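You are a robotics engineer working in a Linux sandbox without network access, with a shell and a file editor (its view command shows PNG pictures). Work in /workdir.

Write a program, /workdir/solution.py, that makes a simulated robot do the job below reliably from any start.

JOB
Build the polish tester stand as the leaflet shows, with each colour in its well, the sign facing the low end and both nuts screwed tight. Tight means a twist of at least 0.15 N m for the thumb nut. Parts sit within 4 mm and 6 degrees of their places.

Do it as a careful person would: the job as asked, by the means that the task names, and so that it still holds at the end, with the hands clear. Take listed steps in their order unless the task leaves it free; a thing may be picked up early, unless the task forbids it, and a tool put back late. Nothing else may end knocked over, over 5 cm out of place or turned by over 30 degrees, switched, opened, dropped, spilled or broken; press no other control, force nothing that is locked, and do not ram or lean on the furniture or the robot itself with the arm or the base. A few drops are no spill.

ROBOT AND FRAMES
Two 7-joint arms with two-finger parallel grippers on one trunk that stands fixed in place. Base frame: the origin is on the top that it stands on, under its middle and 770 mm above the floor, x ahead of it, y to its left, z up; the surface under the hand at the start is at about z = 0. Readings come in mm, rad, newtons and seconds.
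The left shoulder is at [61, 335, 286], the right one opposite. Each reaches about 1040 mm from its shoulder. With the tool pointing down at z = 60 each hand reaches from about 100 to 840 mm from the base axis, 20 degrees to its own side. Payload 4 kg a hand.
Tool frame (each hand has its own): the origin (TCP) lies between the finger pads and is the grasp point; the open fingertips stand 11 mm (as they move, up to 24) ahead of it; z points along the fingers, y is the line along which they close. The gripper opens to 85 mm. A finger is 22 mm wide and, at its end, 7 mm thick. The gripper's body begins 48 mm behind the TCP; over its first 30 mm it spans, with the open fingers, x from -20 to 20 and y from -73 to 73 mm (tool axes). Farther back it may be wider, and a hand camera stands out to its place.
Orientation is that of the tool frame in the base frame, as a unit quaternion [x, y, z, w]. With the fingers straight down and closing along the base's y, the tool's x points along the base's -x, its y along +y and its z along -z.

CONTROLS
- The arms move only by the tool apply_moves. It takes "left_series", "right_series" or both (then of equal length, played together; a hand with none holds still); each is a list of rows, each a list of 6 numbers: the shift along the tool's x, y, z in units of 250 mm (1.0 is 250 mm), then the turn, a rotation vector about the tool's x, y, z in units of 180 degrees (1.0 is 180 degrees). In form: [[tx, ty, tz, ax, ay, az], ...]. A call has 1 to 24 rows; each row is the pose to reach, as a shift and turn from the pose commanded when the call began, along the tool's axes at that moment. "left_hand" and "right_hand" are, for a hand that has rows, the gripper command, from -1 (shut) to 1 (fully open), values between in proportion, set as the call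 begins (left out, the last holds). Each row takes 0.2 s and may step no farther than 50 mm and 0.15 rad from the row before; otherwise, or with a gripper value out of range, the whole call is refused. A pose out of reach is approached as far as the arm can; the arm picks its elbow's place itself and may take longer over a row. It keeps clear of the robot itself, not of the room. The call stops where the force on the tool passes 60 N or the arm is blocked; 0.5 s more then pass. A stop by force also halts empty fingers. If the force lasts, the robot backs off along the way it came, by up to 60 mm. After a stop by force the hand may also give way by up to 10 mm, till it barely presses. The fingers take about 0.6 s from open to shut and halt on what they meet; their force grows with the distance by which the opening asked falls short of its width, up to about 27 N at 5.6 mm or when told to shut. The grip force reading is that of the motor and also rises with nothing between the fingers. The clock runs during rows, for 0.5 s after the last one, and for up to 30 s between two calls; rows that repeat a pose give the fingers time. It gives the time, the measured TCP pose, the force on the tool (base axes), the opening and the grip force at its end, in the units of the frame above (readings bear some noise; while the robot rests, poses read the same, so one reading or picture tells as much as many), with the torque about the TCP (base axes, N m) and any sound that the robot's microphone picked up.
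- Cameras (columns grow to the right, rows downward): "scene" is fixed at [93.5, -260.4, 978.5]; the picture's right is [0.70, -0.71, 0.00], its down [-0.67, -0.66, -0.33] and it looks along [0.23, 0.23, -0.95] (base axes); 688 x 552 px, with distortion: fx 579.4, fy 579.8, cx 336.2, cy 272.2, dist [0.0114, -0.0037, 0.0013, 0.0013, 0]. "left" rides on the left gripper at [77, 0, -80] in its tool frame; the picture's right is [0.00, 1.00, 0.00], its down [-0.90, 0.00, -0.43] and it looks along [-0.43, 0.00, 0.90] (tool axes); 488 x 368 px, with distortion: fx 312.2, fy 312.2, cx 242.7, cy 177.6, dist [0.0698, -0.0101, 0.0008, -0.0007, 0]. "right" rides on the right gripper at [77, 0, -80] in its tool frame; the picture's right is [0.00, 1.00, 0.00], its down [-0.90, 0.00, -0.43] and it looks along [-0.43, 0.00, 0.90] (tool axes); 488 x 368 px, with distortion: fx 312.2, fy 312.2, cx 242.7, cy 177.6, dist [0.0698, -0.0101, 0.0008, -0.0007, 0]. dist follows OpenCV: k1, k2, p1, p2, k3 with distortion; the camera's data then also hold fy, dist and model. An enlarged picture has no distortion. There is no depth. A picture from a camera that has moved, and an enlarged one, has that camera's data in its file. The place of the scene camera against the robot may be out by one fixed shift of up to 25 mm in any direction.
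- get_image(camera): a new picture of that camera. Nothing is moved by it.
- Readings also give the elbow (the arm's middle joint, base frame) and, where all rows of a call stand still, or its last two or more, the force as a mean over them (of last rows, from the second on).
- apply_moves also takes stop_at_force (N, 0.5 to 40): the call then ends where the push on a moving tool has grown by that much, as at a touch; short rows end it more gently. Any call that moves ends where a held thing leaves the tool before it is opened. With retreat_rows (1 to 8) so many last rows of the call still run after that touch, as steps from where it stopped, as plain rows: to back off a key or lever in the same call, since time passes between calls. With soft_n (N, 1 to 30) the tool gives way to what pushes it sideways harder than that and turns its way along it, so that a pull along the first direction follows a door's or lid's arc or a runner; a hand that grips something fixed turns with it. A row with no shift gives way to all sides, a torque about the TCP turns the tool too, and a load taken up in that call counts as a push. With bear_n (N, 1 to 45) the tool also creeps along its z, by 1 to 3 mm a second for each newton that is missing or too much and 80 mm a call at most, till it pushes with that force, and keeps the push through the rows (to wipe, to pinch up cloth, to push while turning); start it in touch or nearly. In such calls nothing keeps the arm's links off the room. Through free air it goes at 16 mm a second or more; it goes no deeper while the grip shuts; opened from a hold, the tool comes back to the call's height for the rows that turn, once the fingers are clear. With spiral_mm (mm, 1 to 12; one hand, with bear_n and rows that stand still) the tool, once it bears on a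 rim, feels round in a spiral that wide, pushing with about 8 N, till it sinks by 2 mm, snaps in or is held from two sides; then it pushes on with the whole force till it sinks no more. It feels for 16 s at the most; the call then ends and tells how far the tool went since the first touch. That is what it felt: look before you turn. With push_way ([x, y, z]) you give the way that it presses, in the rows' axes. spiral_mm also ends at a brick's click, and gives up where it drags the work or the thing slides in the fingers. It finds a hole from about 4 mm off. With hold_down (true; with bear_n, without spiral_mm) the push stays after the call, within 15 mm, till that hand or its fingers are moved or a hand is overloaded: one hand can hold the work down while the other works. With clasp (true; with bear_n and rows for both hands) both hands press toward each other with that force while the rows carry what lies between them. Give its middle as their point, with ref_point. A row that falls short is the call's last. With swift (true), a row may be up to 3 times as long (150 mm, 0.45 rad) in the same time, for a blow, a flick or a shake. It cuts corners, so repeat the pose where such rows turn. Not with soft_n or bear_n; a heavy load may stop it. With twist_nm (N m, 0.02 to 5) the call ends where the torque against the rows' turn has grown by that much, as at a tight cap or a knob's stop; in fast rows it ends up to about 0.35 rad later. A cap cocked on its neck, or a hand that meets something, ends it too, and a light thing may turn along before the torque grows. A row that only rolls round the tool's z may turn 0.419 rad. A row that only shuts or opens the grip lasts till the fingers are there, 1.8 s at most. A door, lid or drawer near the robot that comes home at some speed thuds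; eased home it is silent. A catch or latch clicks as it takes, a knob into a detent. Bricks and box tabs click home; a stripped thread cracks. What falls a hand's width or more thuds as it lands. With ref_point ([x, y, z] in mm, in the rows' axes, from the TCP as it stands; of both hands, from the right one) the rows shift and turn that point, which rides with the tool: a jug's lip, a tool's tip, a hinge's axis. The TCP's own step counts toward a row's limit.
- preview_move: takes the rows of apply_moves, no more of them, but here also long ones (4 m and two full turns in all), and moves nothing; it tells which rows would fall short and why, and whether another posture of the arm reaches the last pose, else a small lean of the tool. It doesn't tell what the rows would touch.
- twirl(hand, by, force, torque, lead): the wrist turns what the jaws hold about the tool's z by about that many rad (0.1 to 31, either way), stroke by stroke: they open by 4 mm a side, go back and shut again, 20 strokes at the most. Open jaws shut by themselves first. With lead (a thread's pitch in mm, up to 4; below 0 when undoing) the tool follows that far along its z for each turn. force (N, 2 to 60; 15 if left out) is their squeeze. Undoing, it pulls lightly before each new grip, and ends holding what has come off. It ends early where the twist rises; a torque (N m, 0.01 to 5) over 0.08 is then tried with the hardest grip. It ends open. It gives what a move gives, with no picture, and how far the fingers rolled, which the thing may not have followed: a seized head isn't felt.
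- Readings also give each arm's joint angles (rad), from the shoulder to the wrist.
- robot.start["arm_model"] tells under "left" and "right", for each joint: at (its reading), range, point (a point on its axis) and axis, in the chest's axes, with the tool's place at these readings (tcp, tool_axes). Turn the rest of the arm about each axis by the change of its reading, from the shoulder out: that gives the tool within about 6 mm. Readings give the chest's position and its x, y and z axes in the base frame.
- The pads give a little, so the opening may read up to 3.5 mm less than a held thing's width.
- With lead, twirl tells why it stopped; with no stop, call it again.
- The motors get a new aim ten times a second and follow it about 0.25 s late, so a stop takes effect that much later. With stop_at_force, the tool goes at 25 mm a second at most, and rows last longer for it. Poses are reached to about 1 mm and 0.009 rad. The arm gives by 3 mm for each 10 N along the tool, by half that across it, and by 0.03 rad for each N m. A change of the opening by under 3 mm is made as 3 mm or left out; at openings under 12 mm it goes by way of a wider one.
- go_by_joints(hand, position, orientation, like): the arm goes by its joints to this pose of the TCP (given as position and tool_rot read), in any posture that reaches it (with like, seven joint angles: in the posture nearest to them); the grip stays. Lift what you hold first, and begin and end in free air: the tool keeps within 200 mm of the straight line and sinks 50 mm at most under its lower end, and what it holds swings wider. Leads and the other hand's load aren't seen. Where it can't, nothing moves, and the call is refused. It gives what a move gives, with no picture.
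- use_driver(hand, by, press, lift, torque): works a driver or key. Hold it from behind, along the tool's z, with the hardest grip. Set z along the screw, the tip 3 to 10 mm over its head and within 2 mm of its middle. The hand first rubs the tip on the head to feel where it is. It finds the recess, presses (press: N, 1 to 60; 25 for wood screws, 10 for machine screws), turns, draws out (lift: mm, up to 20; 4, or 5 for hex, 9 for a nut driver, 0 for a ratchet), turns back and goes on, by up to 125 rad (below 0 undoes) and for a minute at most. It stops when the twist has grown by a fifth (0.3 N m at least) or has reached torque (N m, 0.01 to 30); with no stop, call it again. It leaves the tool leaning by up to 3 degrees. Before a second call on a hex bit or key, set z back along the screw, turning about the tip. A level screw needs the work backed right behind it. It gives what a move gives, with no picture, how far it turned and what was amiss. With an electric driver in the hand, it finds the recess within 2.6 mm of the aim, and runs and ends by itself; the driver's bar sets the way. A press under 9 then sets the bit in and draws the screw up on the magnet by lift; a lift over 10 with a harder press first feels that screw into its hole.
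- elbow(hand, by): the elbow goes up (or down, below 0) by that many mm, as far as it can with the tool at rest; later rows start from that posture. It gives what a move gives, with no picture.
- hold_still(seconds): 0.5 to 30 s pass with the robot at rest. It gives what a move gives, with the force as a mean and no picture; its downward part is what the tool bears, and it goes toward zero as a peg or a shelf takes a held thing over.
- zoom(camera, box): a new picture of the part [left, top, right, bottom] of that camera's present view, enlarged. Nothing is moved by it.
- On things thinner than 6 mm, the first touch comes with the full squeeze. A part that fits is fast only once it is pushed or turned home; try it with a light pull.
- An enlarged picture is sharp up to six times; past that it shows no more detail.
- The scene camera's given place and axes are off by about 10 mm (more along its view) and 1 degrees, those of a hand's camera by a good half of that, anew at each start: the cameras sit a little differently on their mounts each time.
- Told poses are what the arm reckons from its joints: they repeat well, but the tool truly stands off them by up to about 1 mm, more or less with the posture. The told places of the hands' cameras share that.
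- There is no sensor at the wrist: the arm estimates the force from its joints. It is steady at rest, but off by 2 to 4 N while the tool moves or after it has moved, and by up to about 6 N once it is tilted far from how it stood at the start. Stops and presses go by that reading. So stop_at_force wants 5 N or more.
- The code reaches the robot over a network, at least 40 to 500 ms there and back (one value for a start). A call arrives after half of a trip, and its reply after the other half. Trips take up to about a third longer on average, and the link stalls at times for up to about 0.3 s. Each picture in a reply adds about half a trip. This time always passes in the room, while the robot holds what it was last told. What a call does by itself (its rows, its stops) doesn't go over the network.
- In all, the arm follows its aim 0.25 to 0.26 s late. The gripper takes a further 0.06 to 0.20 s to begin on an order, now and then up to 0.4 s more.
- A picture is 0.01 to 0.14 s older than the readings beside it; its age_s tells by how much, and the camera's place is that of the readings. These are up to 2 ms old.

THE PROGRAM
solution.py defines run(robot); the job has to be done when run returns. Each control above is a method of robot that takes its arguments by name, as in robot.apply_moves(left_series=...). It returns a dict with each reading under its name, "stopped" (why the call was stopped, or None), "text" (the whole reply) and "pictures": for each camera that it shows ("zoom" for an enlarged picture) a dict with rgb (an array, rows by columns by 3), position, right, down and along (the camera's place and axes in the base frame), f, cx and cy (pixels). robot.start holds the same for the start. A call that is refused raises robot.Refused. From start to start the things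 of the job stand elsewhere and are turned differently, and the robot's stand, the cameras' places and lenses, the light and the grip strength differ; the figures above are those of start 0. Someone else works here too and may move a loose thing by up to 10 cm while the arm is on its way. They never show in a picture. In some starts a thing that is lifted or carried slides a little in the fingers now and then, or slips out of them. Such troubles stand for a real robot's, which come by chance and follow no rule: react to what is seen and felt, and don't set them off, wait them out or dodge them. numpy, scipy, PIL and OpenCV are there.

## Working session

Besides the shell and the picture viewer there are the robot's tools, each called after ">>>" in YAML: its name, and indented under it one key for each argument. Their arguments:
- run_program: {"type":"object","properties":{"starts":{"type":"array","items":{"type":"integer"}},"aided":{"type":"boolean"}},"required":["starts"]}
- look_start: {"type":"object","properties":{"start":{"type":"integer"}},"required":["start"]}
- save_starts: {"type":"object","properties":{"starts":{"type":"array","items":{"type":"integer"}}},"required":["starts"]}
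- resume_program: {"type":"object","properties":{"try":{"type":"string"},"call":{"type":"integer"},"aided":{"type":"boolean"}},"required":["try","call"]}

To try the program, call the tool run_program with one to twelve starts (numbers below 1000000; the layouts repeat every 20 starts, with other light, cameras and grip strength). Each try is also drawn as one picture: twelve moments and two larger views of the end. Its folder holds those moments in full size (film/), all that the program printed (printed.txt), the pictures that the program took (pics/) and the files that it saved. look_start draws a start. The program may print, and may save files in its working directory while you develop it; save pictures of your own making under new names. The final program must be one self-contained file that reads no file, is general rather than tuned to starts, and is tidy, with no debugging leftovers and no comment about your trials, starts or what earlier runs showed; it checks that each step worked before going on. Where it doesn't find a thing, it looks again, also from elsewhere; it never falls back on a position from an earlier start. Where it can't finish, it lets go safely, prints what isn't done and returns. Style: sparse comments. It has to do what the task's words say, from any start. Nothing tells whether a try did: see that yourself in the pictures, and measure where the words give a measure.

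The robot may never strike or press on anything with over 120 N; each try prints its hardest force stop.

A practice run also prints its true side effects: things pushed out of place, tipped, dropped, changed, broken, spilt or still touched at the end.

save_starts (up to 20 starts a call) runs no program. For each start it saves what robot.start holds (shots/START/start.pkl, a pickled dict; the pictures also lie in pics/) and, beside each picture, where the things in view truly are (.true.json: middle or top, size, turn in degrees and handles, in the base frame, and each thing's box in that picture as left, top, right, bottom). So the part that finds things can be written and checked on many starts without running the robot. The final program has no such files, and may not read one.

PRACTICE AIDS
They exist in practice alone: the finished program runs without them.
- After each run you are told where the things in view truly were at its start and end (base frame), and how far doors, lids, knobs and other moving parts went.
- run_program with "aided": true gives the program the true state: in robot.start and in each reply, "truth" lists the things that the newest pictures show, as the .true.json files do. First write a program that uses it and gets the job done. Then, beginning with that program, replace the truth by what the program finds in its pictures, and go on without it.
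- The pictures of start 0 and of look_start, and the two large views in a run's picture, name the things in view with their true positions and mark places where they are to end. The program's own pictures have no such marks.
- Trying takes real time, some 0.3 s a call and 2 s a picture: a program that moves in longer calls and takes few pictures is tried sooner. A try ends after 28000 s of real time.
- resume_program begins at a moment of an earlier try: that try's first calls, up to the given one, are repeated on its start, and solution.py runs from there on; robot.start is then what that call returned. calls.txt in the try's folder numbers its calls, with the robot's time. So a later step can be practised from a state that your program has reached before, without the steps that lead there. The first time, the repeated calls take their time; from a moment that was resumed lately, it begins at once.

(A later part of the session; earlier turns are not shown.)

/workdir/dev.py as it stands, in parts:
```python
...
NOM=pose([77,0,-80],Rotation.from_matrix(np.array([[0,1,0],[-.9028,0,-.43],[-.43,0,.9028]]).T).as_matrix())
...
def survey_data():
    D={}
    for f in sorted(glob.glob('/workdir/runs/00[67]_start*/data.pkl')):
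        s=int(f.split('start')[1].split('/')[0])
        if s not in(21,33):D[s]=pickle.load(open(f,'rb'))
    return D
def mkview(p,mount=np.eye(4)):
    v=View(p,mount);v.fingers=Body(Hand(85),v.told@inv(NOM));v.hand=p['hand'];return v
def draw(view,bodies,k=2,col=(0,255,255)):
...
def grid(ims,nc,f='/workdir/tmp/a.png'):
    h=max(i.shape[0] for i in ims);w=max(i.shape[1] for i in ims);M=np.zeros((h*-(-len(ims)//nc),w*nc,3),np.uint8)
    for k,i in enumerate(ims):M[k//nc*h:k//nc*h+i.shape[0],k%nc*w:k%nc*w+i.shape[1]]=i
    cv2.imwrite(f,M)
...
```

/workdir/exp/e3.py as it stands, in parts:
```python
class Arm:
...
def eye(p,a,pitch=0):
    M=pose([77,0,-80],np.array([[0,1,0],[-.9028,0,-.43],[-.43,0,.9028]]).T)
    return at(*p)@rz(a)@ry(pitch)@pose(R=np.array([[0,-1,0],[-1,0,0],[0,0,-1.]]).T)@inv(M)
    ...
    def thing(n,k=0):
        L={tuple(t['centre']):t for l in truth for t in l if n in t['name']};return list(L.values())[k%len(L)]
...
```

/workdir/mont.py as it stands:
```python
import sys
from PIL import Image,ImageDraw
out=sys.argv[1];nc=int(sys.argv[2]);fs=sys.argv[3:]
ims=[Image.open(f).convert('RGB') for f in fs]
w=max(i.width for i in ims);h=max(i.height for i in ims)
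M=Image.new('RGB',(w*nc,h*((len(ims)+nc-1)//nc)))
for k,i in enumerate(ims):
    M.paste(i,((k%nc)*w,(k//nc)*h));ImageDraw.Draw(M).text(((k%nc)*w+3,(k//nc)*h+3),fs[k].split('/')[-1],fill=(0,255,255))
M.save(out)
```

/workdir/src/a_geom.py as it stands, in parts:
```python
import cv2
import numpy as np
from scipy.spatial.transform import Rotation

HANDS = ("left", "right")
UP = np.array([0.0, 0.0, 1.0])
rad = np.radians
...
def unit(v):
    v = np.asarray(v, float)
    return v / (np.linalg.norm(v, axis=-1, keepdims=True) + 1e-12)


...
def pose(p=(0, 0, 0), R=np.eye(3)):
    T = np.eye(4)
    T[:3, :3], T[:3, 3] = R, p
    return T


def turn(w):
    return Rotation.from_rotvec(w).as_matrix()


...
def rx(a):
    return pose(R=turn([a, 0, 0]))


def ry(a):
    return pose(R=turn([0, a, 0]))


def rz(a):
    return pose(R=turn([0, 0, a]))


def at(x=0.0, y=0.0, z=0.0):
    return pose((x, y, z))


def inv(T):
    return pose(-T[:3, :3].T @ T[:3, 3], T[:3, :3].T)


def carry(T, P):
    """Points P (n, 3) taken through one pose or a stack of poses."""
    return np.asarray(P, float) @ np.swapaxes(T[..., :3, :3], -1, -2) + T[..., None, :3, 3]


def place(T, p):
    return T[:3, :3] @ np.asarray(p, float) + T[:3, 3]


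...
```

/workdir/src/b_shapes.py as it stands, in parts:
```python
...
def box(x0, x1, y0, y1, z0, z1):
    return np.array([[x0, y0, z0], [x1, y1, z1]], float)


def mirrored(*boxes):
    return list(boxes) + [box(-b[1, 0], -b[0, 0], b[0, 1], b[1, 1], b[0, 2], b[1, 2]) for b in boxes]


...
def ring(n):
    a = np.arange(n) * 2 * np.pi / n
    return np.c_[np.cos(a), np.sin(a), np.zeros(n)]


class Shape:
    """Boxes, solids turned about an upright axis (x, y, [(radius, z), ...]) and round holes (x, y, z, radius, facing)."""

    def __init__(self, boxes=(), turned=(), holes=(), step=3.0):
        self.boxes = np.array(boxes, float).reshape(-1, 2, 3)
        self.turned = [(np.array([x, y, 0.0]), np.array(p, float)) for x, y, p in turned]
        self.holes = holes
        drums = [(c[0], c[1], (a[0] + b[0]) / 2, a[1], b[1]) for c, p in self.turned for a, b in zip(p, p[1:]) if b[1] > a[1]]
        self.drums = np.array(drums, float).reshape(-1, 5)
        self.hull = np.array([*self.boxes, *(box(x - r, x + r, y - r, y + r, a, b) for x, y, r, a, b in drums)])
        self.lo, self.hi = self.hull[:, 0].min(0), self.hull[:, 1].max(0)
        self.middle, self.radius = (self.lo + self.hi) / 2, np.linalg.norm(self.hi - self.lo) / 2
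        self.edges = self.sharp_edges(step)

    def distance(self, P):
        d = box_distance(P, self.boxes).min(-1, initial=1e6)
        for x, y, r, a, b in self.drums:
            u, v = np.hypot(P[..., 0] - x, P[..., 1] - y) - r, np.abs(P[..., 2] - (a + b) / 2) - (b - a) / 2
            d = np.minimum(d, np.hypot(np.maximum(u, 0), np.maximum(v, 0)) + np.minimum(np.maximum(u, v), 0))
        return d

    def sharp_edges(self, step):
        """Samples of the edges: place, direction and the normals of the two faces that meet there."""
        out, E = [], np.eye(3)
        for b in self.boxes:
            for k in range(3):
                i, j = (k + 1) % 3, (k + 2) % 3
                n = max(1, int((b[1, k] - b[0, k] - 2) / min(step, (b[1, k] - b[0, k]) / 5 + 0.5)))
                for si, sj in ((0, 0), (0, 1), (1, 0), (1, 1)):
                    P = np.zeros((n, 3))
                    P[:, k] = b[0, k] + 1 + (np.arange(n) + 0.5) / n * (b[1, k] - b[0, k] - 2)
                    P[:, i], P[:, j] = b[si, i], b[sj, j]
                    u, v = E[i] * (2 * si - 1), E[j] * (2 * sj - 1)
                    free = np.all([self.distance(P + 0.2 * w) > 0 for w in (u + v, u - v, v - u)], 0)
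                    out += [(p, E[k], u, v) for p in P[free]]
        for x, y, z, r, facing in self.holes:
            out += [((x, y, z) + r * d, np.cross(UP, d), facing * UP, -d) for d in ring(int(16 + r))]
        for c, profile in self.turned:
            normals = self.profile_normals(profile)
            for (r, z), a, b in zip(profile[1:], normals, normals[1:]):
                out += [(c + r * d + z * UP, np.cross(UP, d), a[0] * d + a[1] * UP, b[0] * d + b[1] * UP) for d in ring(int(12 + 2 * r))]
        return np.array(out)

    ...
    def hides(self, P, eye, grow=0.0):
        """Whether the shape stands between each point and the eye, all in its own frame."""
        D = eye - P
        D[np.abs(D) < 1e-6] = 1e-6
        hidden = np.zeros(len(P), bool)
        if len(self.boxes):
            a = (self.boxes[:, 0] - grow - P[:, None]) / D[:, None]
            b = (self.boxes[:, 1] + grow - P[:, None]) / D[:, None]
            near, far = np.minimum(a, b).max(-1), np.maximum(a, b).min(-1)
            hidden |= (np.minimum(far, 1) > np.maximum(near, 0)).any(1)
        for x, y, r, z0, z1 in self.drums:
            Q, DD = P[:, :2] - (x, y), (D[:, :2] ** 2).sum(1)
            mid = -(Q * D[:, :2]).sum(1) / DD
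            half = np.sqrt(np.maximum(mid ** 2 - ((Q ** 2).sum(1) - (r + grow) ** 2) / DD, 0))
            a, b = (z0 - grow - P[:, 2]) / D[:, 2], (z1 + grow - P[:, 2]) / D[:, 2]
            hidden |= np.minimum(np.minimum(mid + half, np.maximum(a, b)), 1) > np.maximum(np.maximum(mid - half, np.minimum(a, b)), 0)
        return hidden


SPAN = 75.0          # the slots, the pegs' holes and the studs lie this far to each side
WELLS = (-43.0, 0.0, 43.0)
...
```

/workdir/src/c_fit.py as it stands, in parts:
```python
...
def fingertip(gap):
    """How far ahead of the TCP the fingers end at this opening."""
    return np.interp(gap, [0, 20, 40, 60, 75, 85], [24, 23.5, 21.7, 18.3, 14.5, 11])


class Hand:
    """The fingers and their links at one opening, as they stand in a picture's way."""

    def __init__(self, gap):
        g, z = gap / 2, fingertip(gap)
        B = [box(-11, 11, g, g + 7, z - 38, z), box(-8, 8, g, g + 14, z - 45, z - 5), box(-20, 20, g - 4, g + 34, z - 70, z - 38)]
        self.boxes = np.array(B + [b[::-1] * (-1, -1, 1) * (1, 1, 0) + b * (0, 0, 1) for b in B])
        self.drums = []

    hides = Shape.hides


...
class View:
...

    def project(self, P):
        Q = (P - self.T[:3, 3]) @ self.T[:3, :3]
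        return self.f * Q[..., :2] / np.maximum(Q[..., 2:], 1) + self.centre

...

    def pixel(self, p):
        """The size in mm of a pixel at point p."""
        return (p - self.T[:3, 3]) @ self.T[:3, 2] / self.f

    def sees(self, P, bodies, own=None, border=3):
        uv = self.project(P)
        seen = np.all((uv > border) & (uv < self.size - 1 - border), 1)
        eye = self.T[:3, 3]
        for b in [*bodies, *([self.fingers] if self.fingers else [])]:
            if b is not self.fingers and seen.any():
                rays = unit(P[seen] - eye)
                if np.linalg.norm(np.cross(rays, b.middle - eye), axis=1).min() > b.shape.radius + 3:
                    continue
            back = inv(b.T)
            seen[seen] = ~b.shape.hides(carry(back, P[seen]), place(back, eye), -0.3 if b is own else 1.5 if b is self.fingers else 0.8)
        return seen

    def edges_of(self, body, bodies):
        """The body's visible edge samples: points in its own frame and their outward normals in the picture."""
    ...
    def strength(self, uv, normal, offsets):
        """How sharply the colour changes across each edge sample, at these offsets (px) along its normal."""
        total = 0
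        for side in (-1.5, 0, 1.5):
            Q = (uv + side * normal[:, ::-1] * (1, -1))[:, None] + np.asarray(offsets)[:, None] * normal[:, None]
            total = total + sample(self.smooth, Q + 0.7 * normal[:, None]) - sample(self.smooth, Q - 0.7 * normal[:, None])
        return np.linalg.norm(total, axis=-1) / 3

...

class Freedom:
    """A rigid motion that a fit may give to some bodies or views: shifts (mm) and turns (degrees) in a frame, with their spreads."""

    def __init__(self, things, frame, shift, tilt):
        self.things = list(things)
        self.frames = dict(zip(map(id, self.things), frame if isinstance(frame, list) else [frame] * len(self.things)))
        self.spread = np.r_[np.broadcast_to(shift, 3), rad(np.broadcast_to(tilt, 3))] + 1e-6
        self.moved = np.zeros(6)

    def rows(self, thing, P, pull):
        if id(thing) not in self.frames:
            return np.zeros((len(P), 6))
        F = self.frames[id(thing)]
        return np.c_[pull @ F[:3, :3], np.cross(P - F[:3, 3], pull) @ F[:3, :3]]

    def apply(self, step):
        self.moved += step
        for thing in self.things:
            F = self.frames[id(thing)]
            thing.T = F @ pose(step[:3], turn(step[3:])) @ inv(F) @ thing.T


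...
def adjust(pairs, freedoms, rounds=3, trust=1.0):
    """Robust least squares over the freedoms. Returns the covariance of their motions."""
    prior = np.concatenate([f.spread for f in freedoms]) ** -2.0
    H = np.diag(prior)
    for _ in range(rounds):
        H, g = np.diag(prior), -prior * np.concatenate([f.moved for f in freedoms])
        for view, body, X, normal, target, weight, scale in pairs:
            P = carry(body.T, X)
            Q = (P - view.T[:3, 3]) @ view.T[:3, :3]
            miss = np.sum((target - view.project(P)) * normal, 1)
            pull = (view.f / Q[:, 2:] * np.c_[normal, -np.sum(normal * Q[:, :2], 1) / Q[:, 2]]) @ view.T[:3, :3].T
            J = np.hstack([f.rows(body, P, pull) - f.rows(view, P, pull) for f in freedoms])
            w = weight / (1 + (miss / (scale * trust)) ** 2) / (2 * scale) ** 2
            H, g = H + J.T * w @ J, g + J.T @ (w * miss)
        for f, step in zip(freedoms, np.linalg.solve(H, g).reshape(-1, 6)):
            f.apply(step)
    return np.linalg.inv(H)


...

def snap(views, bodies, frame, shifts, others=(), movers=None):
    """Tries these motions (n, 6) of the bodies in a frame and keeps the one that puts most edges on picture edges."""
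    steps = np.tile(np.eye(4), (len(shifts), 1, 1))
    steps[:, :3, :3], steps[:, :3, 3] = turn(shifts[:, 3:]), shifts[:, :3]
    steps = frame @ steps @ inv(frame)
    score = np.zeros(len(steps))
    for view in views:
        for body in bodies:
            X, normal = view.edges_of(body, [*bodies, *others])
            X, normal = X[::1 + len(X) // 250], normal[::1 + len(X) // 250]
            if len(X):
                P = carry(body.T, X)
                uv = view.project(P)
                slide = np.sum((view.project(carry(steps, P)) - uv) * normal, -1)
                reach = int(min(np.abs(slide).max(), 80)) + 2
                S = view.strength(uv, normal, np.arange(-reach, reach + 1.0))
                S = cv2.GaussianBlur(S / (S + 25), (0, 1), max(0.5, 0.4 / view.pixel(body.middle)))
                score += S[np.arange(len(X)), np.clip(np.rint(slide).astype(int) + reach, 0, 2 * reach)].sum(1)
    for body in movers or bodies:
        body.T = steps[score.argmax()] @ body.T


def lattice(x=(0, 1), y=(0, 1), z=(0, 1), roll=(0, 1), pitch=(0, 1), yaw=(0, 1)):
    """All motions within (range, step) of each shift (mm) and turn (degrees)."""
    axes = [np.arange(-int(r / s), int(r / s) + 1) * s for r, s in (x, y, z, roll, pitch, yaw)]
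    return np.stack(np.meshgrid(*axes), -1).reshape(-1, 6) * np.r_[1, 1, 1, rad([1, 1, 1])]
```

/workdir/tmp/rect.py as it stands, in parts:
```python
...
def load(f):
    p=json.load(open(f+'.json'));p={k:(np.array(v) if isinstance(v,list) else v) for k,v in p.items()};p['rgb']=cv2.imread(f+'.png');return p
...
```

```bash
cd /workdir; sed -i '/^import matplotlib/,$d; /if k<4:print/d' tmp/col.py; cat > tmp/plot.py <<'E'
import pickle,numpy as np,cv2
from PIL import ImageColor
out=pickle.load(open('tmp/col.pkl','rb'));rng=np.random.default_rng(0)
C=dict(wood='burlywood',board='lime',leaflet='cyan',base='saddlebrown',side='gray',brace='silver',cap='lightblue',tray='hotpink',sign='black',nut='olive',red='red',orange='darkorange',yellow='gold',green='green',blue='blue',purple='purple')
ims=[np.full((640,640,3),255,np.uint8) for _ in range(3)];R={'a':(-1.5,1.7),'b':(-1.6,1.6),'l':(-2.3,.9)}
for n,c in out.items():
    c=c[rng.permutation(len(c))[:1500]];F=dict(l=c.mean(1),a=c[:,0]-c[:,1],b=c[:,1]-c[:,2])
    for im,(u,w) in zip(ims,('ab','al','bl')):
        for x,y in zip((F[u]-R[u][0])*200,(R[w][1]-F[w])*200):cv2.circle(im,(int(x),int(y)),1,ImageColor.getrgb(C[n])[::-1],-1)
    print(n,len(out[n]),np.round([np.median(F[k]) for k in'lab'],2),np.round([np.subtract(*np.percentile(F[k],[84,16]))/2 for k in'lab'],2))
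cv2.imwrite('tmp/a.png',np.hstack(ims))
E
python tmp/plot.py
```

```text
wood 16450 [ 0. -0.  0.] [0.09 0.04 0.06]
base 8910 [-0.51  0.17  0.  ] [0.31 0.04 0.06]
tray 9224 [ 0.18 -0.06 -0.41] [0.33 0.09 0.02]
brace 10405 [ 0.36 -0.21 -0.35] [0.13 0.04 0.05]
sign 6770 [-1.09 -0.11 -0.27] [0.44 0.1  0.14]
cap 7564 [ 0.37 -0.23 -0.36] [0.14 0.04 0.04]
yellow 2687 [-0.28 -0.05  0.56] [0.18 0.06 0.28]
green 2842 [-0.57 -0.5   0.07] [0.26 0.19 0.13]
purple 2525 [-0.49  0.11 -0.77] [0.2  0.13 0.21]
board 14919 [-0.01 -0.1  -0.16] [0.26 0.05 0.05]
leaflet 3114 [ 0.15 -0.18 -0.28] [0.39 0.08 0.05]
side 7101 [ 0.18 -0.2  -0.31] [0.21 0.04 0.05]
red 2497 [-0.74  0.68 -0.23] [0.23 0.35 0.13]
orange 3467 [-0.43  0.42  0.35] [0.23 0.15 0.24]
blue 3030 [-0.52 -0.38 -0.69] [0.22 0.17 0.16]
nut 6327 [-0.7   0.17  0.87] [0.23 0.07 0.2 ]
```

View /workdir/tmp/a.png

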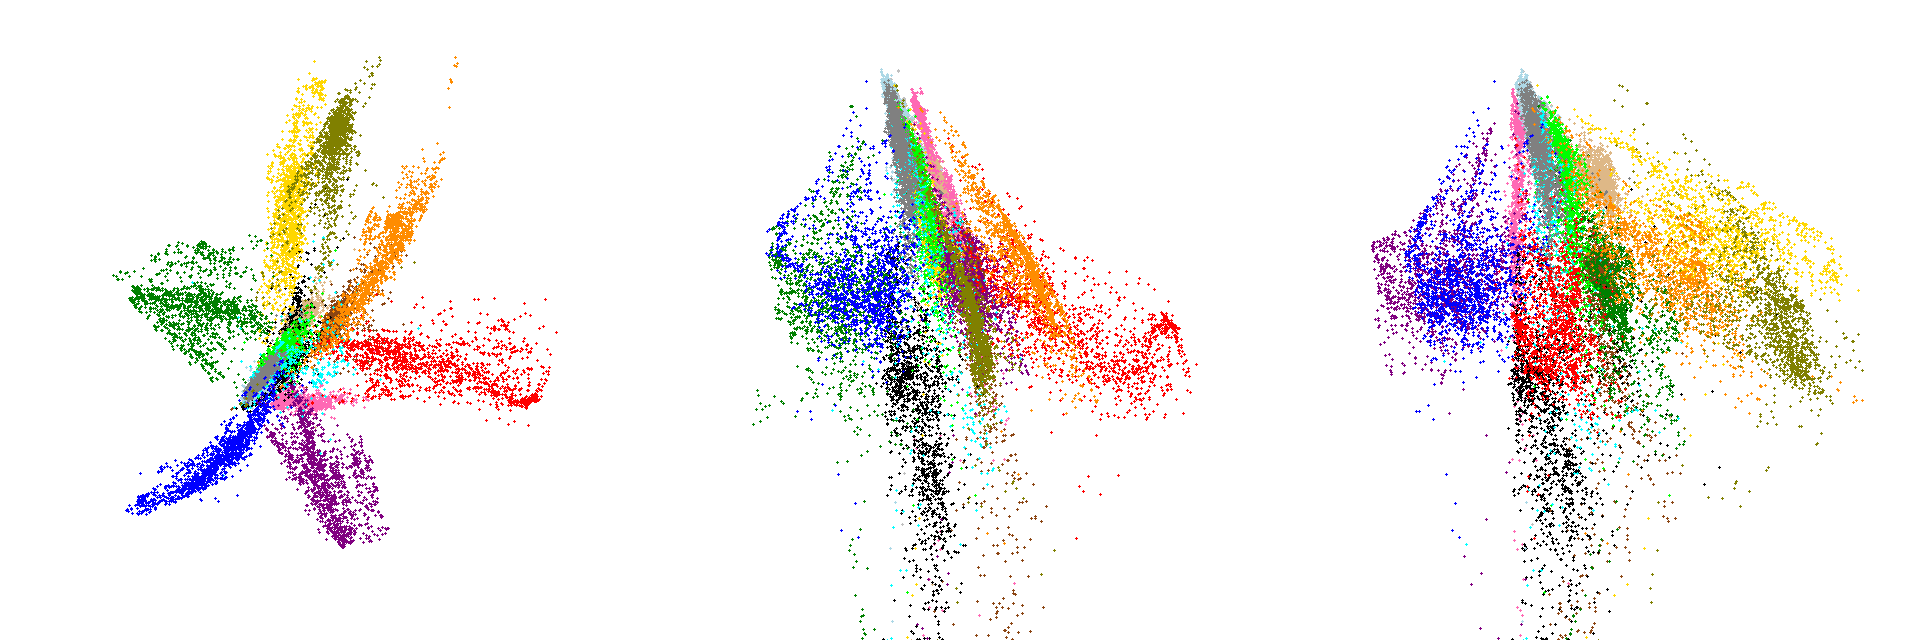

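```bash
cd /workdir; cat > tmp/pal.py <<'E'
import pickle,numpy as np
out=pickle.load(open('tmp/col.pkl','rb'));out['white']=np.concatenate([out.pop(k) for k in('side','brace','cap')])
A=np.array([[.1,.1,.1],[1,-1,0],[0,1,-1]]);W=np.log(np.array([195,150,98.])+10)
for n,c in out.items():
    F=c@A.T;w=np.ones(len(F),bool);m=np.median(F,0);w=np.linalg.norm(F-m,axis=1)<np.percentile(np.linalg.norm(F-m,axis=1),85)
    for it in range(5):
        m=F[w].mean(0);u=np.linalg.svd(F[w]-m,full_matrices=False)[2][0];t=(F-m)@u;r=np.linalg.norm(F-m-t[:,None]*u,axis=1);lo,hi=np.percentile(t[w],[12,88])
        d=np.hypot(r,np.maximum(0,np.maximum(lo-t,t-hi)));w=d<np.percentile(d,85)
    rgb=lambda f:tuple(int(x) for x in np.exp(np.linalg.solve(A,f)+W)-10)
    print('"%s": (%s, %s, %.3f),'%(n,rgb(m+lo*u),rgb(m+hi*u),np.median(d)/1.2))
E
python tmp/pal.py
cat > tmp/t2.py <<'E'
exec(open('dev.py').read())
for s in (0,7):
  st=pickle.load(open(f'shots/{s}/start.pkl','rb'))
  for h in HANDS:
    m=st['arm_model'][h];P=np.array(m['point'],float);A=unit(m['axis']);T=pose(m['tcp'],np.array(m['tool_axes']).T)
    for i in range(7):
        M=at(*P[i])@pose(R=turn(-A[i]*m['at'][i]))@at(*-P[i]);P[i+1:]=carry(M,P[i+1:]);A[i+1:]=A[i+1:]@M[:3,:3].T;T=M@T
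    print(h,st['chest position'],P.round(1).tolist(),A.round(2).tolist(),T[:3].round(2).tolist(),m['range'] if s==0 and h=='left' else '')
E
python tmp/t2.py
```

```text
"wood": ((190, 141, 86), (200, 160, 111), 0.024),
"base": ((141, 92, 62), (108, 65, 38), 0.039),
"tray": ((224, 194, 195), (134, 94, 97), 0.021),
"sign": ((63, 61, 60), (28, 20, 13), 0.066),
"yellow": ((178, 140, 35), (166, 139, 65), 0.060),
"green": ((64, 112, 63), (87, 94, 59), 0.083),
"purple": ((104, 78, 93), (88, 51, 107), 0.071),
"board": ((202, 182, 149), (137, 110, 82), 0.025),
"leaflet": ((139, 118, 100), (203, 198, 181), 0.027),
"red": ((124, 63, 47), (151, 30, 29), 0.064),
"orange": ((185, 107, 64), (183, 78, 25), 0.051),
"blue": ((52, 76, 124), (78, 77, 90), 0.057),
"nut": ((130, 78, 11), (156, 105, 29), 0.050),
"white": ((227, 227, 223), (186, 173, 156), 0.022),
left [0.1, 0.3, 285.7] [[60.0, 330.0, -128.3], [60.0, 335.4, -0.0], [59.9, 341.8, 210.4], [59.9, 335.4, 420.8], [59.9, 329.0, 629.3], [59.9, 328.9, 735.2], [59.9, 328.6, 902.6]] [[0.0, 0.0, -1.0], [0.0, 1.0, 0.0], [0.0, -0.0, 1.0], [0.0, 1.0, 0.0], [-0.0, 0.0, 1.0], [0.0, 1.0, -0.0], [-0.0, -0.0, 1.0]] [[-1.0, 0.0, -0.0, 59.96], [-0.0, -1.0, -0.0, 328.61], [-0.0, -0.0, 1.0, 1044.69]] [[-3.05433, 3.05433], [-2.19911, 2.19911], [-3.05433, 3.05433], [0.03491, 2.53073], [-3.05433, 3.05433], [-2.04204, 2.04204], [-3.05433, 3.05433]]
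right [0.1, 0.3, 285.7] [[60.0, -330.0, -128.3], [60.0, -335.4, -0.0], [60.0, -341.7, 210.4], [59.9, -335.3, 420.8], [59.9, -328.9, 629.3], [59.9, -328.8, 735.1], [59.9, -328.6, 902.6]] [[0.0, 0.0, 1.0], [0.0, 1.0, 0.0], [-0.0, 0.0, -1.0], [0.0, 1.0, 0.0], [-0.0, 0.0, -1.0], [0.0, 1.0, -0.0], [-0.0, -0.0, -1.0]] [[-1.0, -0.0, 0.0, 59.85], [0.0, -1.0, 0.0, -328.57], [0.0, 0.0, 1.0, 1044.64]] 
left [-0.2, -0.1, 285.7] [[60.0, 330.0, -128.3], [60.0, 335.4, 0.0], [60.0, 341.8, 210.4], [60.0, 335.4, 420.8], [60.0, 329.0, 629.2], [60.0, 328.9, 735.1], [60.0, 328.7, 902.6]] [[0.0, 0.0, -1.0], [0.0, 1.0, 0.0], [-0.0, -0.0, 1.0], [0.0, 1.0, -0.0], [0.0, -0.0, 1.0], [0.0, 1.0, -0.0], [-0.0, 0.0, 1.0]] [[-1.0, 0.0, -0.0, 60.02], [-0.0, -1.0, 0.0, 328.71], [-0.0, 0.0, 1.0, 1044.61]] 
right [-0.2, -0.1, 285.7] [[60.0, -330.0, -128.3], [60.0, -335.4, 0.0], [60.0, -341.8, 210.4], [60.0, -335.4, 420.8], [60.0, -329.0, 629.2], [60.0, -328.8, 735.1], [60.0, -328.6, 902.5]] [[0.0, 0.0, 1.0], [-0.0, 1.0, 0.0], [0.0, 0.0, -1.0], [-0.0, 1.0, 0.0], [0.0, 0.0, -1.0], [0.0, 1.0, 0.0], [-0.0, -0.0, -1.0]] [[-1.0, 0.0, 0.0, 60.05], [-0.0, -1.0, 0.0, -328.59], [0.0, 0.0, 1.0, 1044.64]] 
```

```bash
cd /workdir
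ls runs/005_start7/pics | head -40; python mont.py tmp/a.png 3 $(ls runs/005_start7/pics/*zoom.png | tail -4 | head -3)
```

```text
000_left.json
000_left.png
000_right.json
000_right.png
000_scene.json
000_scene.png
011_zoom.json
011_zoom.png
027_zoom.json
027_zoom.png
030_zoom.json
030_zoom.png
046_zoom.json
046_zoom.png
048_zoom.json
048_zoom.png
058_zoom.json
058_zoom.png
060_zoom.json
060_zoom.png
063_zoom.json
063_zoom.png
071_right.json
071_right.png
073_zoom.json
073_zoom.png
```

View /workdir/tmp/a.png

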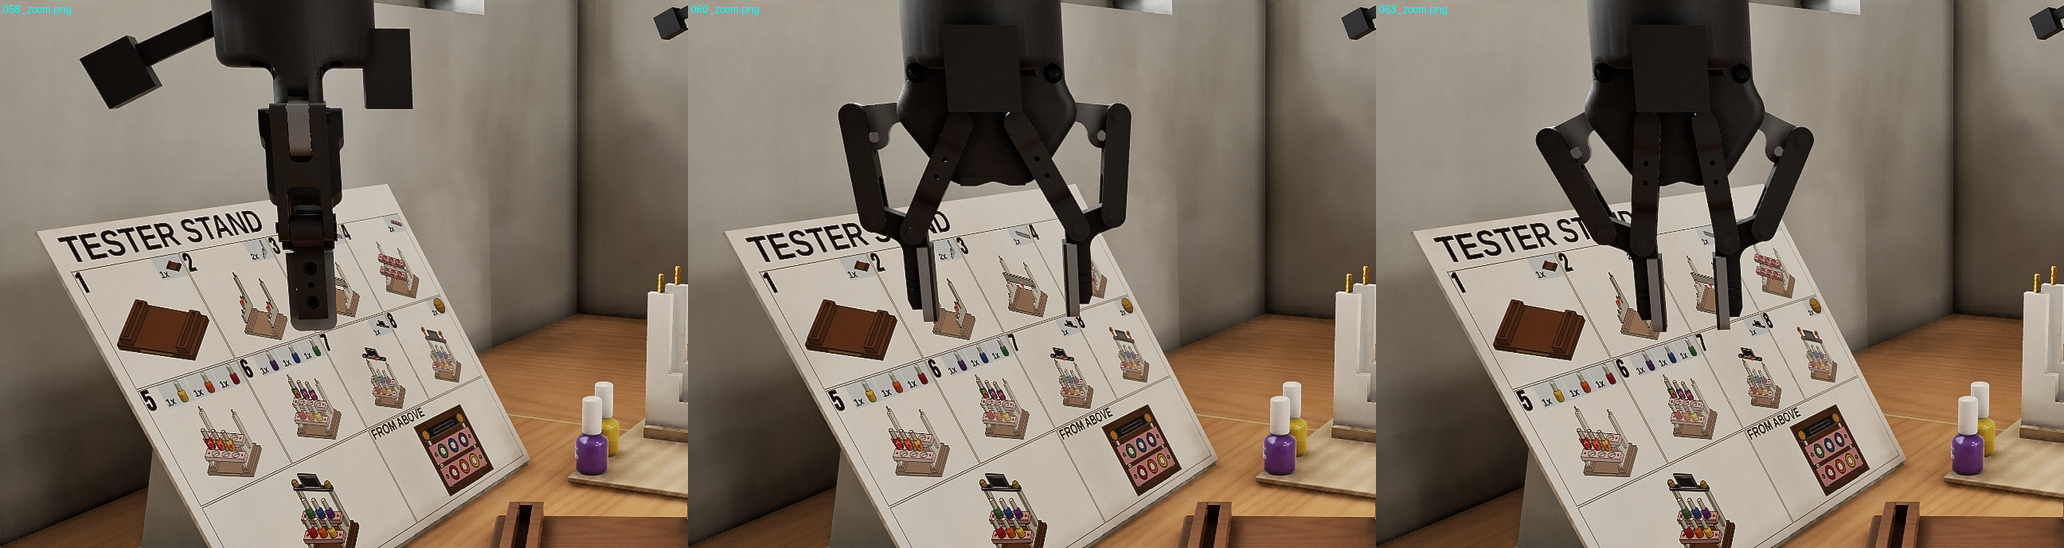

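```bash
cd /workdir; python - <<'E'
s=open('src/b_shapes.py').read()
i=s.index('SPAN = 75.0')
s=s[:i]+'''    def silhouette(self):
        """Sets of points whose convex hulls together make up the shape."""
        corners = [np.array(np.meshgrid(*b.T)).reshape(3, -1).T for b in self.boxes]
        return corners + [np.r_[(x, y, a) + r * ring(10), (x, y, b) + r * ring(10)] for x, y, r, a, b in self.drums]

    @cached_property
    def skin(self):
        """Points spread just under the surface."""
        P = qmc.Halton(3, scramble=False).random(6000) * (self.hi - self.lo) + self.lo
        depth = -self.distance(P)
        return P[(depth > 1.5) & (depth < 5)][:70]


SPAN = 75.0          # slots, pegs and studs lie this far to each side of the stand's middle
WELLS, WELL_Z = (-43.0, 0.0, 43.0), 3.0
PEG_Y, STEP_Z = (-42.0, 9.0), (34.0, 68.0)
NOTCH_Y, NOTCH_Z, POST_Y, POST_Z, STUD_Z = 24.5, 40.0, 55.0, 152.0, 169.0
FLOOR_Z, RAIL_Z, BOARD_Z = 14.0, 28.0, 8.0

BASE = Shape([box(-100, 100, -82, 82, 0, FLOOR_Z)] + mirrored(
    box(60.5, 69.6, -76.7, 76.7, FLOOR_Z, RAIL_Z), box(80.4, 89.5, -76.7, 76.7, FLOOR_Z, RAIL_Z),
    box(69.6, 80.4, -76.7, -67.8, FLOOR_Z, RAIL_Z), box(69.6, 80.4, 67.8, 76.7, FLOOR_Z, RAIL_Z)))
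SIDE = Shape(
    [box(-5, 5, -67, -18, 0, STEP_Z[0]), box(-5, 5, -18, 19.5, 0, STEP_Z[1]), box(-5, 5, 19.5, 29.5, 0, NOTCH_Z),
     box(-5, 5, 29.5, 43, 0, STEP_Z[1]), box(-5, 5, 43, 67, 0, POST_Z)],
    [(0, y, [(3.5, z), (3.5, z + 12), (2.3, z + 14), (0, z + 14)]) for y, z in zip(PEG_Y, STEP_Z)]
    + [(0, POST_Y, [(3, POST_Z), (3, STUD_Z - 1), (2.2, STUD_Z), (0, STUD_Z)])])
BRACE = Shape([box(-88, 88, -4, 4, 8, 35), box(-69.2, 69.2, -4, 4, 0, 8)] + mirrored(box(80.8, 88, -4, 4, 0, 8)))
TRAY = Shape([box(-87, 87, -22, 22, 0, 15)],
             holes=[(x, 0, 15, 16.5, 1) for x in WELLS] + [(x, 0, z, 4.5, f) for x in (-SPAN, SPAN) for z, f in ((15, 1), (0, -1))])
SIGN = Shape([box(-87, 87, -11, 11, 0, 8), box(-40, 40, -4, 4, 8, 56)], holes=[(x, 0, 8, 4.5, 1) for x in (-SPAN, SPAN)])
BOTTLE = Shape(turned=[(0, 0, [(0, 0), (14, 0), (15.3, 2), (15.3, 30), (13.5, 35), (8.5, 38), (8.5, 40), (8.5, 70.5), (7.5, 72), (0, 72)])])
NUT = Shape(turned=[(0, 0, [(0, 0), (7.4, 0), (7.4, 3.5), (12.8, 7), (12.8, 15), (10.3, 20), (0, 20)])], holes=[(0, 0, 0, 3.3, -1)])

BOARDS = Shape([box(-100, 100, -140, 140, 0, BOARD_Z)]), Shape([box(-120, 120, -130, 130, 0, BOARD_Z)])
LEAFLET = Shape([box(-210, 210, 0, 6, 0, 320)])
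RACKS = {SIDE: Shape(mirrored(box(6, 14, -67, 67, 0, 13))),
         BRACE: Shape(mirrored(box(24, 56, 4.5, 14, 0, 13), box(24, 56, -14, -4.5, 0, 13)))}

# The ways a thing can lie on a level top, the usual one first.
UPRIGHT, QUARTER = np.eye(4), np.pi / 2
RESTS = {SIDE: [UPRIGHT, ry(QUARTER), ry(-QUARTER)],
         BRACE: [UPRIGHT, rx(QUARTER)],
         TRAY: [UPRIGHT, rx(QUARTER), rx(np.pi)],
         SIGN: [UPRIGHT, rx(rad(-98)), rx(rad(98))],
         BOTTLE: [UPRIGHT, ry(QUARTER), ry(rad(70)), ry(rad(50))],
         NUT: [UPRIGHT, ry(QUARTER), ry(np.pi)],
         LEAFLET: [rx(rad(-35))]}
ROUND = (BOTTLE, NUT)


def resting(shape, R):
    """The pose in which the shape, turned by R, rests on z = 0 with its middle over the origin."""
    x, y, _ = place(R, shape.middle)
    return at(-x, -y, -carry(R, shape.edges[:, 0])[:, 2].min()) @ R


class Body:
    def __init__(self, shape, T=None, colour=None, name=None):
        self.shape, self.T, self.colour, self.name = shape, T, colour, name

    @property
    def middle(self):
        return place(self.T, self.shape.middle)

    @property
    def frame(self):
        """Level axes at the body's middle."""
        return pose(self.middle)

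    @property
    def heights(self):
        z = carry(self.T, self.shape.edges[:, 0])[:, 2]
        return z.min(), z.max()

    def patches(self):
        """The colours the body shows, each with points (in its own frame) where it does."""
        P = self.shape.skin
        if self.shape is BOTTLE:
            return [(self.colour, P[P[:, 2] < 34]), ("white", P[P[:, 2] > 42])]
        return [(self.colour, P)]
'''
s=s.replace("""        return hidden


    def silhouette""","""        return hidden

    def silhouette""")
s=s.replace("""        self.edges = self.sharp_edges(step)
""","").replace("""    def __init__(self, boxes=(), turned=(), holes=(), step=3.0):""","""    def __init__(self, boxes=(), turned=(), holes=()):""")
s=s.replace("""    def sharp_edges(self, step):
""","""    @cached_property
    def edges(self):
""").replace("min(step, (b","min(3, (b")
open('src/b_shapes.py','w').write(s)
s=open('src/a_geom.py').read()
s=s.replace("import cv2\n","from functools import cached_property, lru_cache\n\nimport cv2\n").replace("import Rotation\n","import Rotation\nfrom scipy.stats import qmc\n")
open('src/a_geom.py','w').write(s)
s=open('src/c_fit.py').read()
i=s.index('class Hand:');j=s.index('    def project(self, P):')
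s=s[:i]+'''@lru_cache
def finger_shape(gap):
    """The fingers and their links at one opening, as they stand in a picture's way."""
    g, z = gap / 2, fingertip(gap)
    one = [box(-11, 11, g, g + 7, z - 38, z), box(-8, 8, g, g + 15, z - 45, z - 8), box(-20, 20, g - 4, g + 34, z - 70, z - 38)]
    return Shape(one + [np.sort(b * (1, -1, 1), 0) for b in one])


class View:
    """One picture without distortion. T is the camera's pose; fingers is the hand that it rides on."""

    def __init__(self, picture, mount, fingers):
        self.f, self.centre = picture["f"], np.array([picture["cx"], picture["cy"]])
        self.rgb = np.asarray(picture["rgb"], np.uint8)
        self.size = np.array(self.rgb.shape[1::-1])
        self.told = camera_pose(picture)
        self.T = self.told @ mount
        self.fingers = fingers
        self.smooth = cv2.GaussianBlur(np.sqrt(self.rgb.astype(np.float32) + 8) * 24, (0, 0), 0.8)
        self.odds = None

'''+s[j:]
s=s.replace('''@lru_cache
def finger_shape''','''def camera_pose(picture):
    axes = np.array([picture[k] for k in ("right", "down", "along")]).T
    return pose(picture["position"], Rotation.from_matrix(axes).as_matrix())


@lru_cache
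def finger_shape''')
s=s.replace("for b in [*bodies, *([self.fingers] if self.fingers else [])]:\n            if b is not self.fingers and seen.any():","for b in [*bodies, self.fingers]:\n            if seen.any():")
i=s.index('def snap(');j=s.index('def lattice')
s=s[:i]+'''def snap(views, bodies, frame, motions, others=()):
    """Tries these small motions (n, 6) of the bodies in a frame and keeps the one that puts most edges on picture edges."""
    score = np.zeros(len(motions), np.float32)
    for view in views:
        for body in bodies:
            X, normal = view.edges_of(body, [*bodies, *others])
            X, normal = X[::1 + len(X) // 200], normal[::1 + len(X) // 200]
            if len(X):
                P = carry(body.T, X)
                slide = motions.astype(np.float32) @ motion_rows(frame, P, view.pull(P, normal)).T.astype(np.float32)
                reach = int(min(np.abs(slide).max(), 90)) + 2
                S = view.strength(view.project(P), normal, np.arange(-reach, reach + 1.0))
                S = cv2.GaussianBlur(S / (S + 25), (0, 1), max(0.5, 0.4 / view.pixel(body.middle)))
                index = np.clip(slide + (reach + 0.5), 0, 2 * reach).astype(np.int32) + np.arange(len(X), dtype=np.int32) * (2 * reach + 1)
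                score += S.take(index).sum(1)
    size = np.abs(motions / (np.abs(motions).max(0) + 1e-9)).max(1)
    best = motions[np.argmax(score * (1 - 0.03 * size))]
    for body in bodies:
        body.T = moved(frame, best) @ body.T


'''+s[j:]
s=s.replace('''class Freedom:''','''def moved(frame, motion):
    return frame @ pose(motion[:3], turn(motion[3:])) @ inv(frame)


def motion_rows(frame, P, pull):
    return np.c_[pull @ frame[:3, :3], np.cross(P - frame[:3, 3], pull) @ frame[:3, :3]]


class Freedom:''')
s=s.replace('''        F = self.frames[id(thing)]
        return np.c_[pull @ F[:3, :3], np.cross(P - F[:3, 3], pull) @ F[:3, :3]]
''','''        return motion_rows(self.frames[id(thing)], P, pull)
''').replace('''            F = self.frames[id(thing)]
            thing.T = F @ pose(step[:3], turn(step[3:])) @ inv(F) @ thing.T
''','''            thing.T = moved(self.frames[id(thing)], step) @ thing.T
''').replace('''            Q = (P - view.T[:3, 3]) @ view.T[:3, :3]
            miss = np.sum((target - view.project(P)) * normal, 1)
            pull = (view.f / Q[:, 2:] * np.c_[normal, -np.sum(normal * Q[:, :2], 1) / Q[:, 2]]) @ view.T[:3, :3].T
''','''            miss, pull = np.sum((target - view.project(P)) * normal, 1), view.pull(P, normal)
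''').replace('''    def pixel(self, p):''','''    def pull(self, P, normal):
        """How fast (px per mm) points move along their normals in the picture as they move in space."""
        Q = (P - self.T[:3, 3]) @ self.T[:3, :3]
        return (self.f / Q[:, 2:] * np.c_[normal, -np.sum(normal * Q[:, :2], 1) / Q[:, 2]]) @ self.T[:3, :3].T

    def pixel(self, p):''')
open('src/c_fit.py','w').write(s)
s=open('dev.py').read()
s=s.replace("v=View(p,mount);v.fingers=Body(Hand(85),v.told@inv(NOM));v.hand=p['hand'];return v","""p=dict(p)
    if p.get('dist') is not None:
        K=np.array([[p['f'],0,p['cx']],[0,p.get('fy',p['f']),p['cy']],[0,0,1]]);p['rgb']=cv2.undistort(p['rgb'],K,np.array(p['dist'],float))
    v=View(p,mount,Body(finger_shape(85),camera_pose(p)@inv(NOM)));v.hand=p['hand'];return v""")
open('dev.py','w').write(s)
E
cat > src/d_find.py <<'E'


# ---------------------------------------------------------------- finding things by their colours

# Each colour as it looks beside wood of colour WOOD: two shades that it ranges between, and how far it strays from them.
WOOD = (195, 150, 98)
PALETTE = {"wood": ((200, 160, 111), (170, 124, 76), 0.028), "board": ((208, 188, 152), (137, 110, 82), 0.025),
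           "paper": ((208, 202, 186), (150, 135, 118), 0.024), "white": ((232, 232, 228), (186, 176, 162), 0.022),
           "brown": ((150, 98, 66), (108, 65, 38), 0.036), "pink": ((224, 194, 195), (134, 94, 97), 0.023),
           "black": ((63, 61, 60), (22, 17, 13), 0.06), "gold": ((156, 105, 29), (125, 74, 9), 0.055),
           "red": ((135, 58, 47), (151, 26, 26), 0.064), "orange": ((190, 104, 58), (183, 76, 22), 0.05),
           "yellow": ((172, 143, 62), (178, 140, 25), 0.055), "green": ((80, 100, 62), (60, 115, 63), 0.075),
           "blue": ((70, 80, 100), (48, 76, 130), 0.057), "purple": ((104, 74, 100), (88, 50, 110), 0.065)}


def tone(rgb):
    """Brightness and two colour ratios."""
    return np.log(np.asarray(rgb, np.float32) + 10) @ np.array([[0.1, 1, 0], [0.1, -1, 1], [0.1, 0, -1]], np.float32)


def wood_tone(view, guess, steady):
    """The tone of the table's wood in a picture. With steady, only its brightness may differ from the guess."""
    F = tone(cv2.blur(view.rgb, (3, 3))[::4, ::4]).reshape(-1, 3)
    for width in (0.08, 0.08) if steady else (0.2, 0.12, 0.08):
        like = F[(np.linalg.norm((F - guess)[:, 1:], axis=1) < width) & (np.abs(F[:, 0] - guess[0]) < 0.15)]
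        if len(like) > 300:
            guess = np.r_[np.median(like[:, 0]), guess[1:]] if steady else np.median(like, 0)
    return guess


def colour_odds(rgb, wood):
    """For each colour of the palette, the chance that these pixels show it."""
    F = tone(rgb) - np.float32(wood) + tone(WOOD)
    odds = {}
    for name, (a, b, stray) in PALETTE.items():
        D, along = F - tone(a), tone(b) - tone(a)
        length = float(np.linalg.norm(along))
        t = D @ (along / length)
        far = np.einsum("...k,...k", D, D) - t * t + (t - np.clip(t, 0, length)) ** 2
        odds[name] = 1 / np.square(np.square(1 + far / (5 * stray ** 2))) / (stray ** 2 * (length + 2.5 * stray))
    total = sum(odds.values()) + 0.3
    return {name: p / total for name, p in odds.items()}


def odds_of(view):
    if view.odds is None:
        view.odds = colour_odds(cv2.GaussianBlur(view.rgb, (0, 0), 0.7), view.wood)
    return view.odds


def clear_of(view, bodies):
    """A picture that is 0 where these bodies or the fingers stand and 1 elsewhere."""
    mask = np.ones(view.rgb.shape[:2], np.uint8)
    for body in [*bodies, view.fingers]:
        for corners in body.shape.silhouette():
            uv = np.clip(view.project(carry(body.T, corners)), -5000, 5000)
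            cv2.fillConvexPoly(mask, cv2.convexHull(np.rint(uv).astype(np.int32)), 0)
    return cv2.erode(mask, np.ones((3, 3), np.uint8)).astype(np.float32)


class Evidence:
    """The chance of each colour on level planes over a part of the table, from several views, known bodies left out."""

    def __init__(self, views, lo, hi, cell, known):
        self.views, self.lo, self.cell = views, np.asarray(lo, float), cell
        self.size = tuple(np.ceil((np.asarray(hi) - lo) / cell).astype(int) + 1)
        self.masks = [clear_of(v, known) for v in views]
        self.pictures, self.levels = {}, {}

    def warped(self, pictures, z):
        total = np.zeros(self.size[::-1], np.float32)
        for view, picture in zip(self.views, pictures):
            K = np.array([[view.f, 0, view.centre[0]], [0, view.f, view.centre[1]], [0, 0, 1]])
            H = K @ inv(view.T)[:3] @ np.array([[self.cell, 0, self.lo[0]], [0, self.cell, self.lo[1]], [0, 0, z], [0, 0, 1]])
            total += cv2.warpPerspective(picture, H, self.size, flags=cv2.INTER_LINEAR | cv2.WARP_INVERSE_MAP)
        return total

    def level(self, colour, z):
        z = round(z / 5) * 5
        if colour not in self.pictures:
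            self.pictures[colour] = [cv2.blur(odds_of(v)[colour] * m, (2, 2)) if colour == "" else odds_of(v)[colour] * m for v, m in zip(self.views, self.masks)]
        if z not in self.levels:
            self.levels[z] = self.warped(self.masks, z) + 0.15
        if (colour, z) not in self.levels:
            self.levels[colour, z] = (self.warped(self.pictures[colour], z) + 0.03) / self.levels[z]
        return self.levels[colour, z]


def pattern(bodies):
    """Points with a colour and a weight: on the bodies for them, and on a ring around the first one against."""
    out = []
    patches = [(colour, carry(b.T, P)) for b in bodies for colour, P in b.patches()]
    for colour, P in patches:
        out += [(colour, p, 1 / len(P) / len(patches)) for p in P]
    edge = carry(bodies[0].T, bodies[0].shape.edges[:, 0])
    rim = cv2.convexHull(edge[:, :2].astype(np.float32))[:, 0]
    rim = np.concatenate([np.linspace(a, b, 2 + int(np.linalg.norm(b - a)))[:-1] + 7 * unit((b - a)[::-1] * (1, -1))
                          for a, b in zip(rim, np.roll(rim, -1, 0))])
    rim = rim[np.linspace(0, len(rim), 24, endpoint=False).astype(int)]
    return out + [(bodies[0].colour, np.r_[p, edge[:, 2].min() + 6], -0.6 / len(rim)) for p in rim]


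def search(views, choices, lo, hi, known=(), cell=4.0, count=3):
    """The likeliest places, with their middle between lo and hi, for any of the choices.

    A choice is a group of bodies standing at the origin, with the headings to try.
    Returns (score, choice's number, the motion that takes it there), best first.
    """
    patterns = [pattern(bodies) for bodies, _ in choices]
    pad = int(max(np.hypot(*p[:2]) for points in patterns for _, p, _ in points) / cell) + 2
    evidence = Evidence(views, np.asarray(lo) - pad * cell, np.asarray(hi) + pad * cell, cell, known)
    nx, ny = np.array(evidence.size) - 2 * pad
    best, which, facing = np.full((ny, nx), -1, np.float32), np.zeros((ny, nx), int), np.zeros((ny, nx))
    for k, (points, (_, headings)) in enumerate(zip(patterns, choices)):
        P = np.array([p for _, p, _ in points])
        layers = [evidence.level(colour, p[2]) for colour, p, _ in points]
        for a in headings:
            score = np.zeros((ny, nx), np.float32)
            for (i, j), layer, (_, _, weight) in zip(np.rint(carry(rz(a), P)[:, :2] / cell).astype(int) + pad, layers, points):
                cv2.scaleAdd(layer[j:j + ny, i:i + nx], weight, score, score)
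            better = score > best
            best[better], which[better], facing[better] = score[better], k, a
    found = []
    for _ in range(count):
        j, i = np.unravel_index(best.argmax(), best.shape)
        found.append((float(best[j, i]), which[j, i], at(lo[0] + i * cell, lo[1] + j * cell) @ rz(facing[j, i])))
        r = int(22 / cell)
        best[max(j - r, 0):j + r + 1, max(i - r, 0):i + r + 1] = -1
    return [f for f in found if f[0] > 0]


def headings_for(shape, rest):
    if shape in ROUND and abs(rest[2, 2]) > 0.99:
        return [0.0]
    both_ends_alike = shape in (BASE, TRAY, BRACE, SIGN, *BOARDS) and abs(rest[2, 2]) > 0.99
    step = min(0.25, 7 / shape.radius)
    return np.arange(0, np.pi if both_ends_alike else 2 * np.pi, step)
E
sed -i 's/\[cv2.blur(odds_of(v)\[colour\] \* m, (2, 2)) if colour == "" else odds_of(v)\[colour\] \* m for/[odds_of(v)[colour] * m for/' src/d_find.py
cat > tmp/t2.py <<'E'
exec(open('dev.py').read())
from PIL import ImageColor
D=survey_data();M=pickle.load(open('tmp/mounts.pkl','rb'));ims=[]
C=dict(wood='burlywood',board='khaki',paper='cyan',white='white',brown='saddlebrown',pink='hotpink',black='black',gold='olive',red='red',orange='darkorange',yellow='yellow',green='green',blue='blue',purple='purple')
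for s in (6,16,35,30):
  for p in D[s][0][:4]:
    v=mkview(p,M[s][p['hand']]);v.wood=wood_tone(v,tone(WOOD),False);t=time.time();o=odds_of(v);t=time.time()-t
    im=sum(o[k][...,None]*np.array(ImageColor.getrgb(C[k])[::-1]) for k in o)*(.5+.5*clear_of(v,[])[...,None]);ims.append(im.astype(np.uint8))
print(t)
grid(ims,4)
E
python tmp/t2.py
```

```text
0.03157305717468262
```

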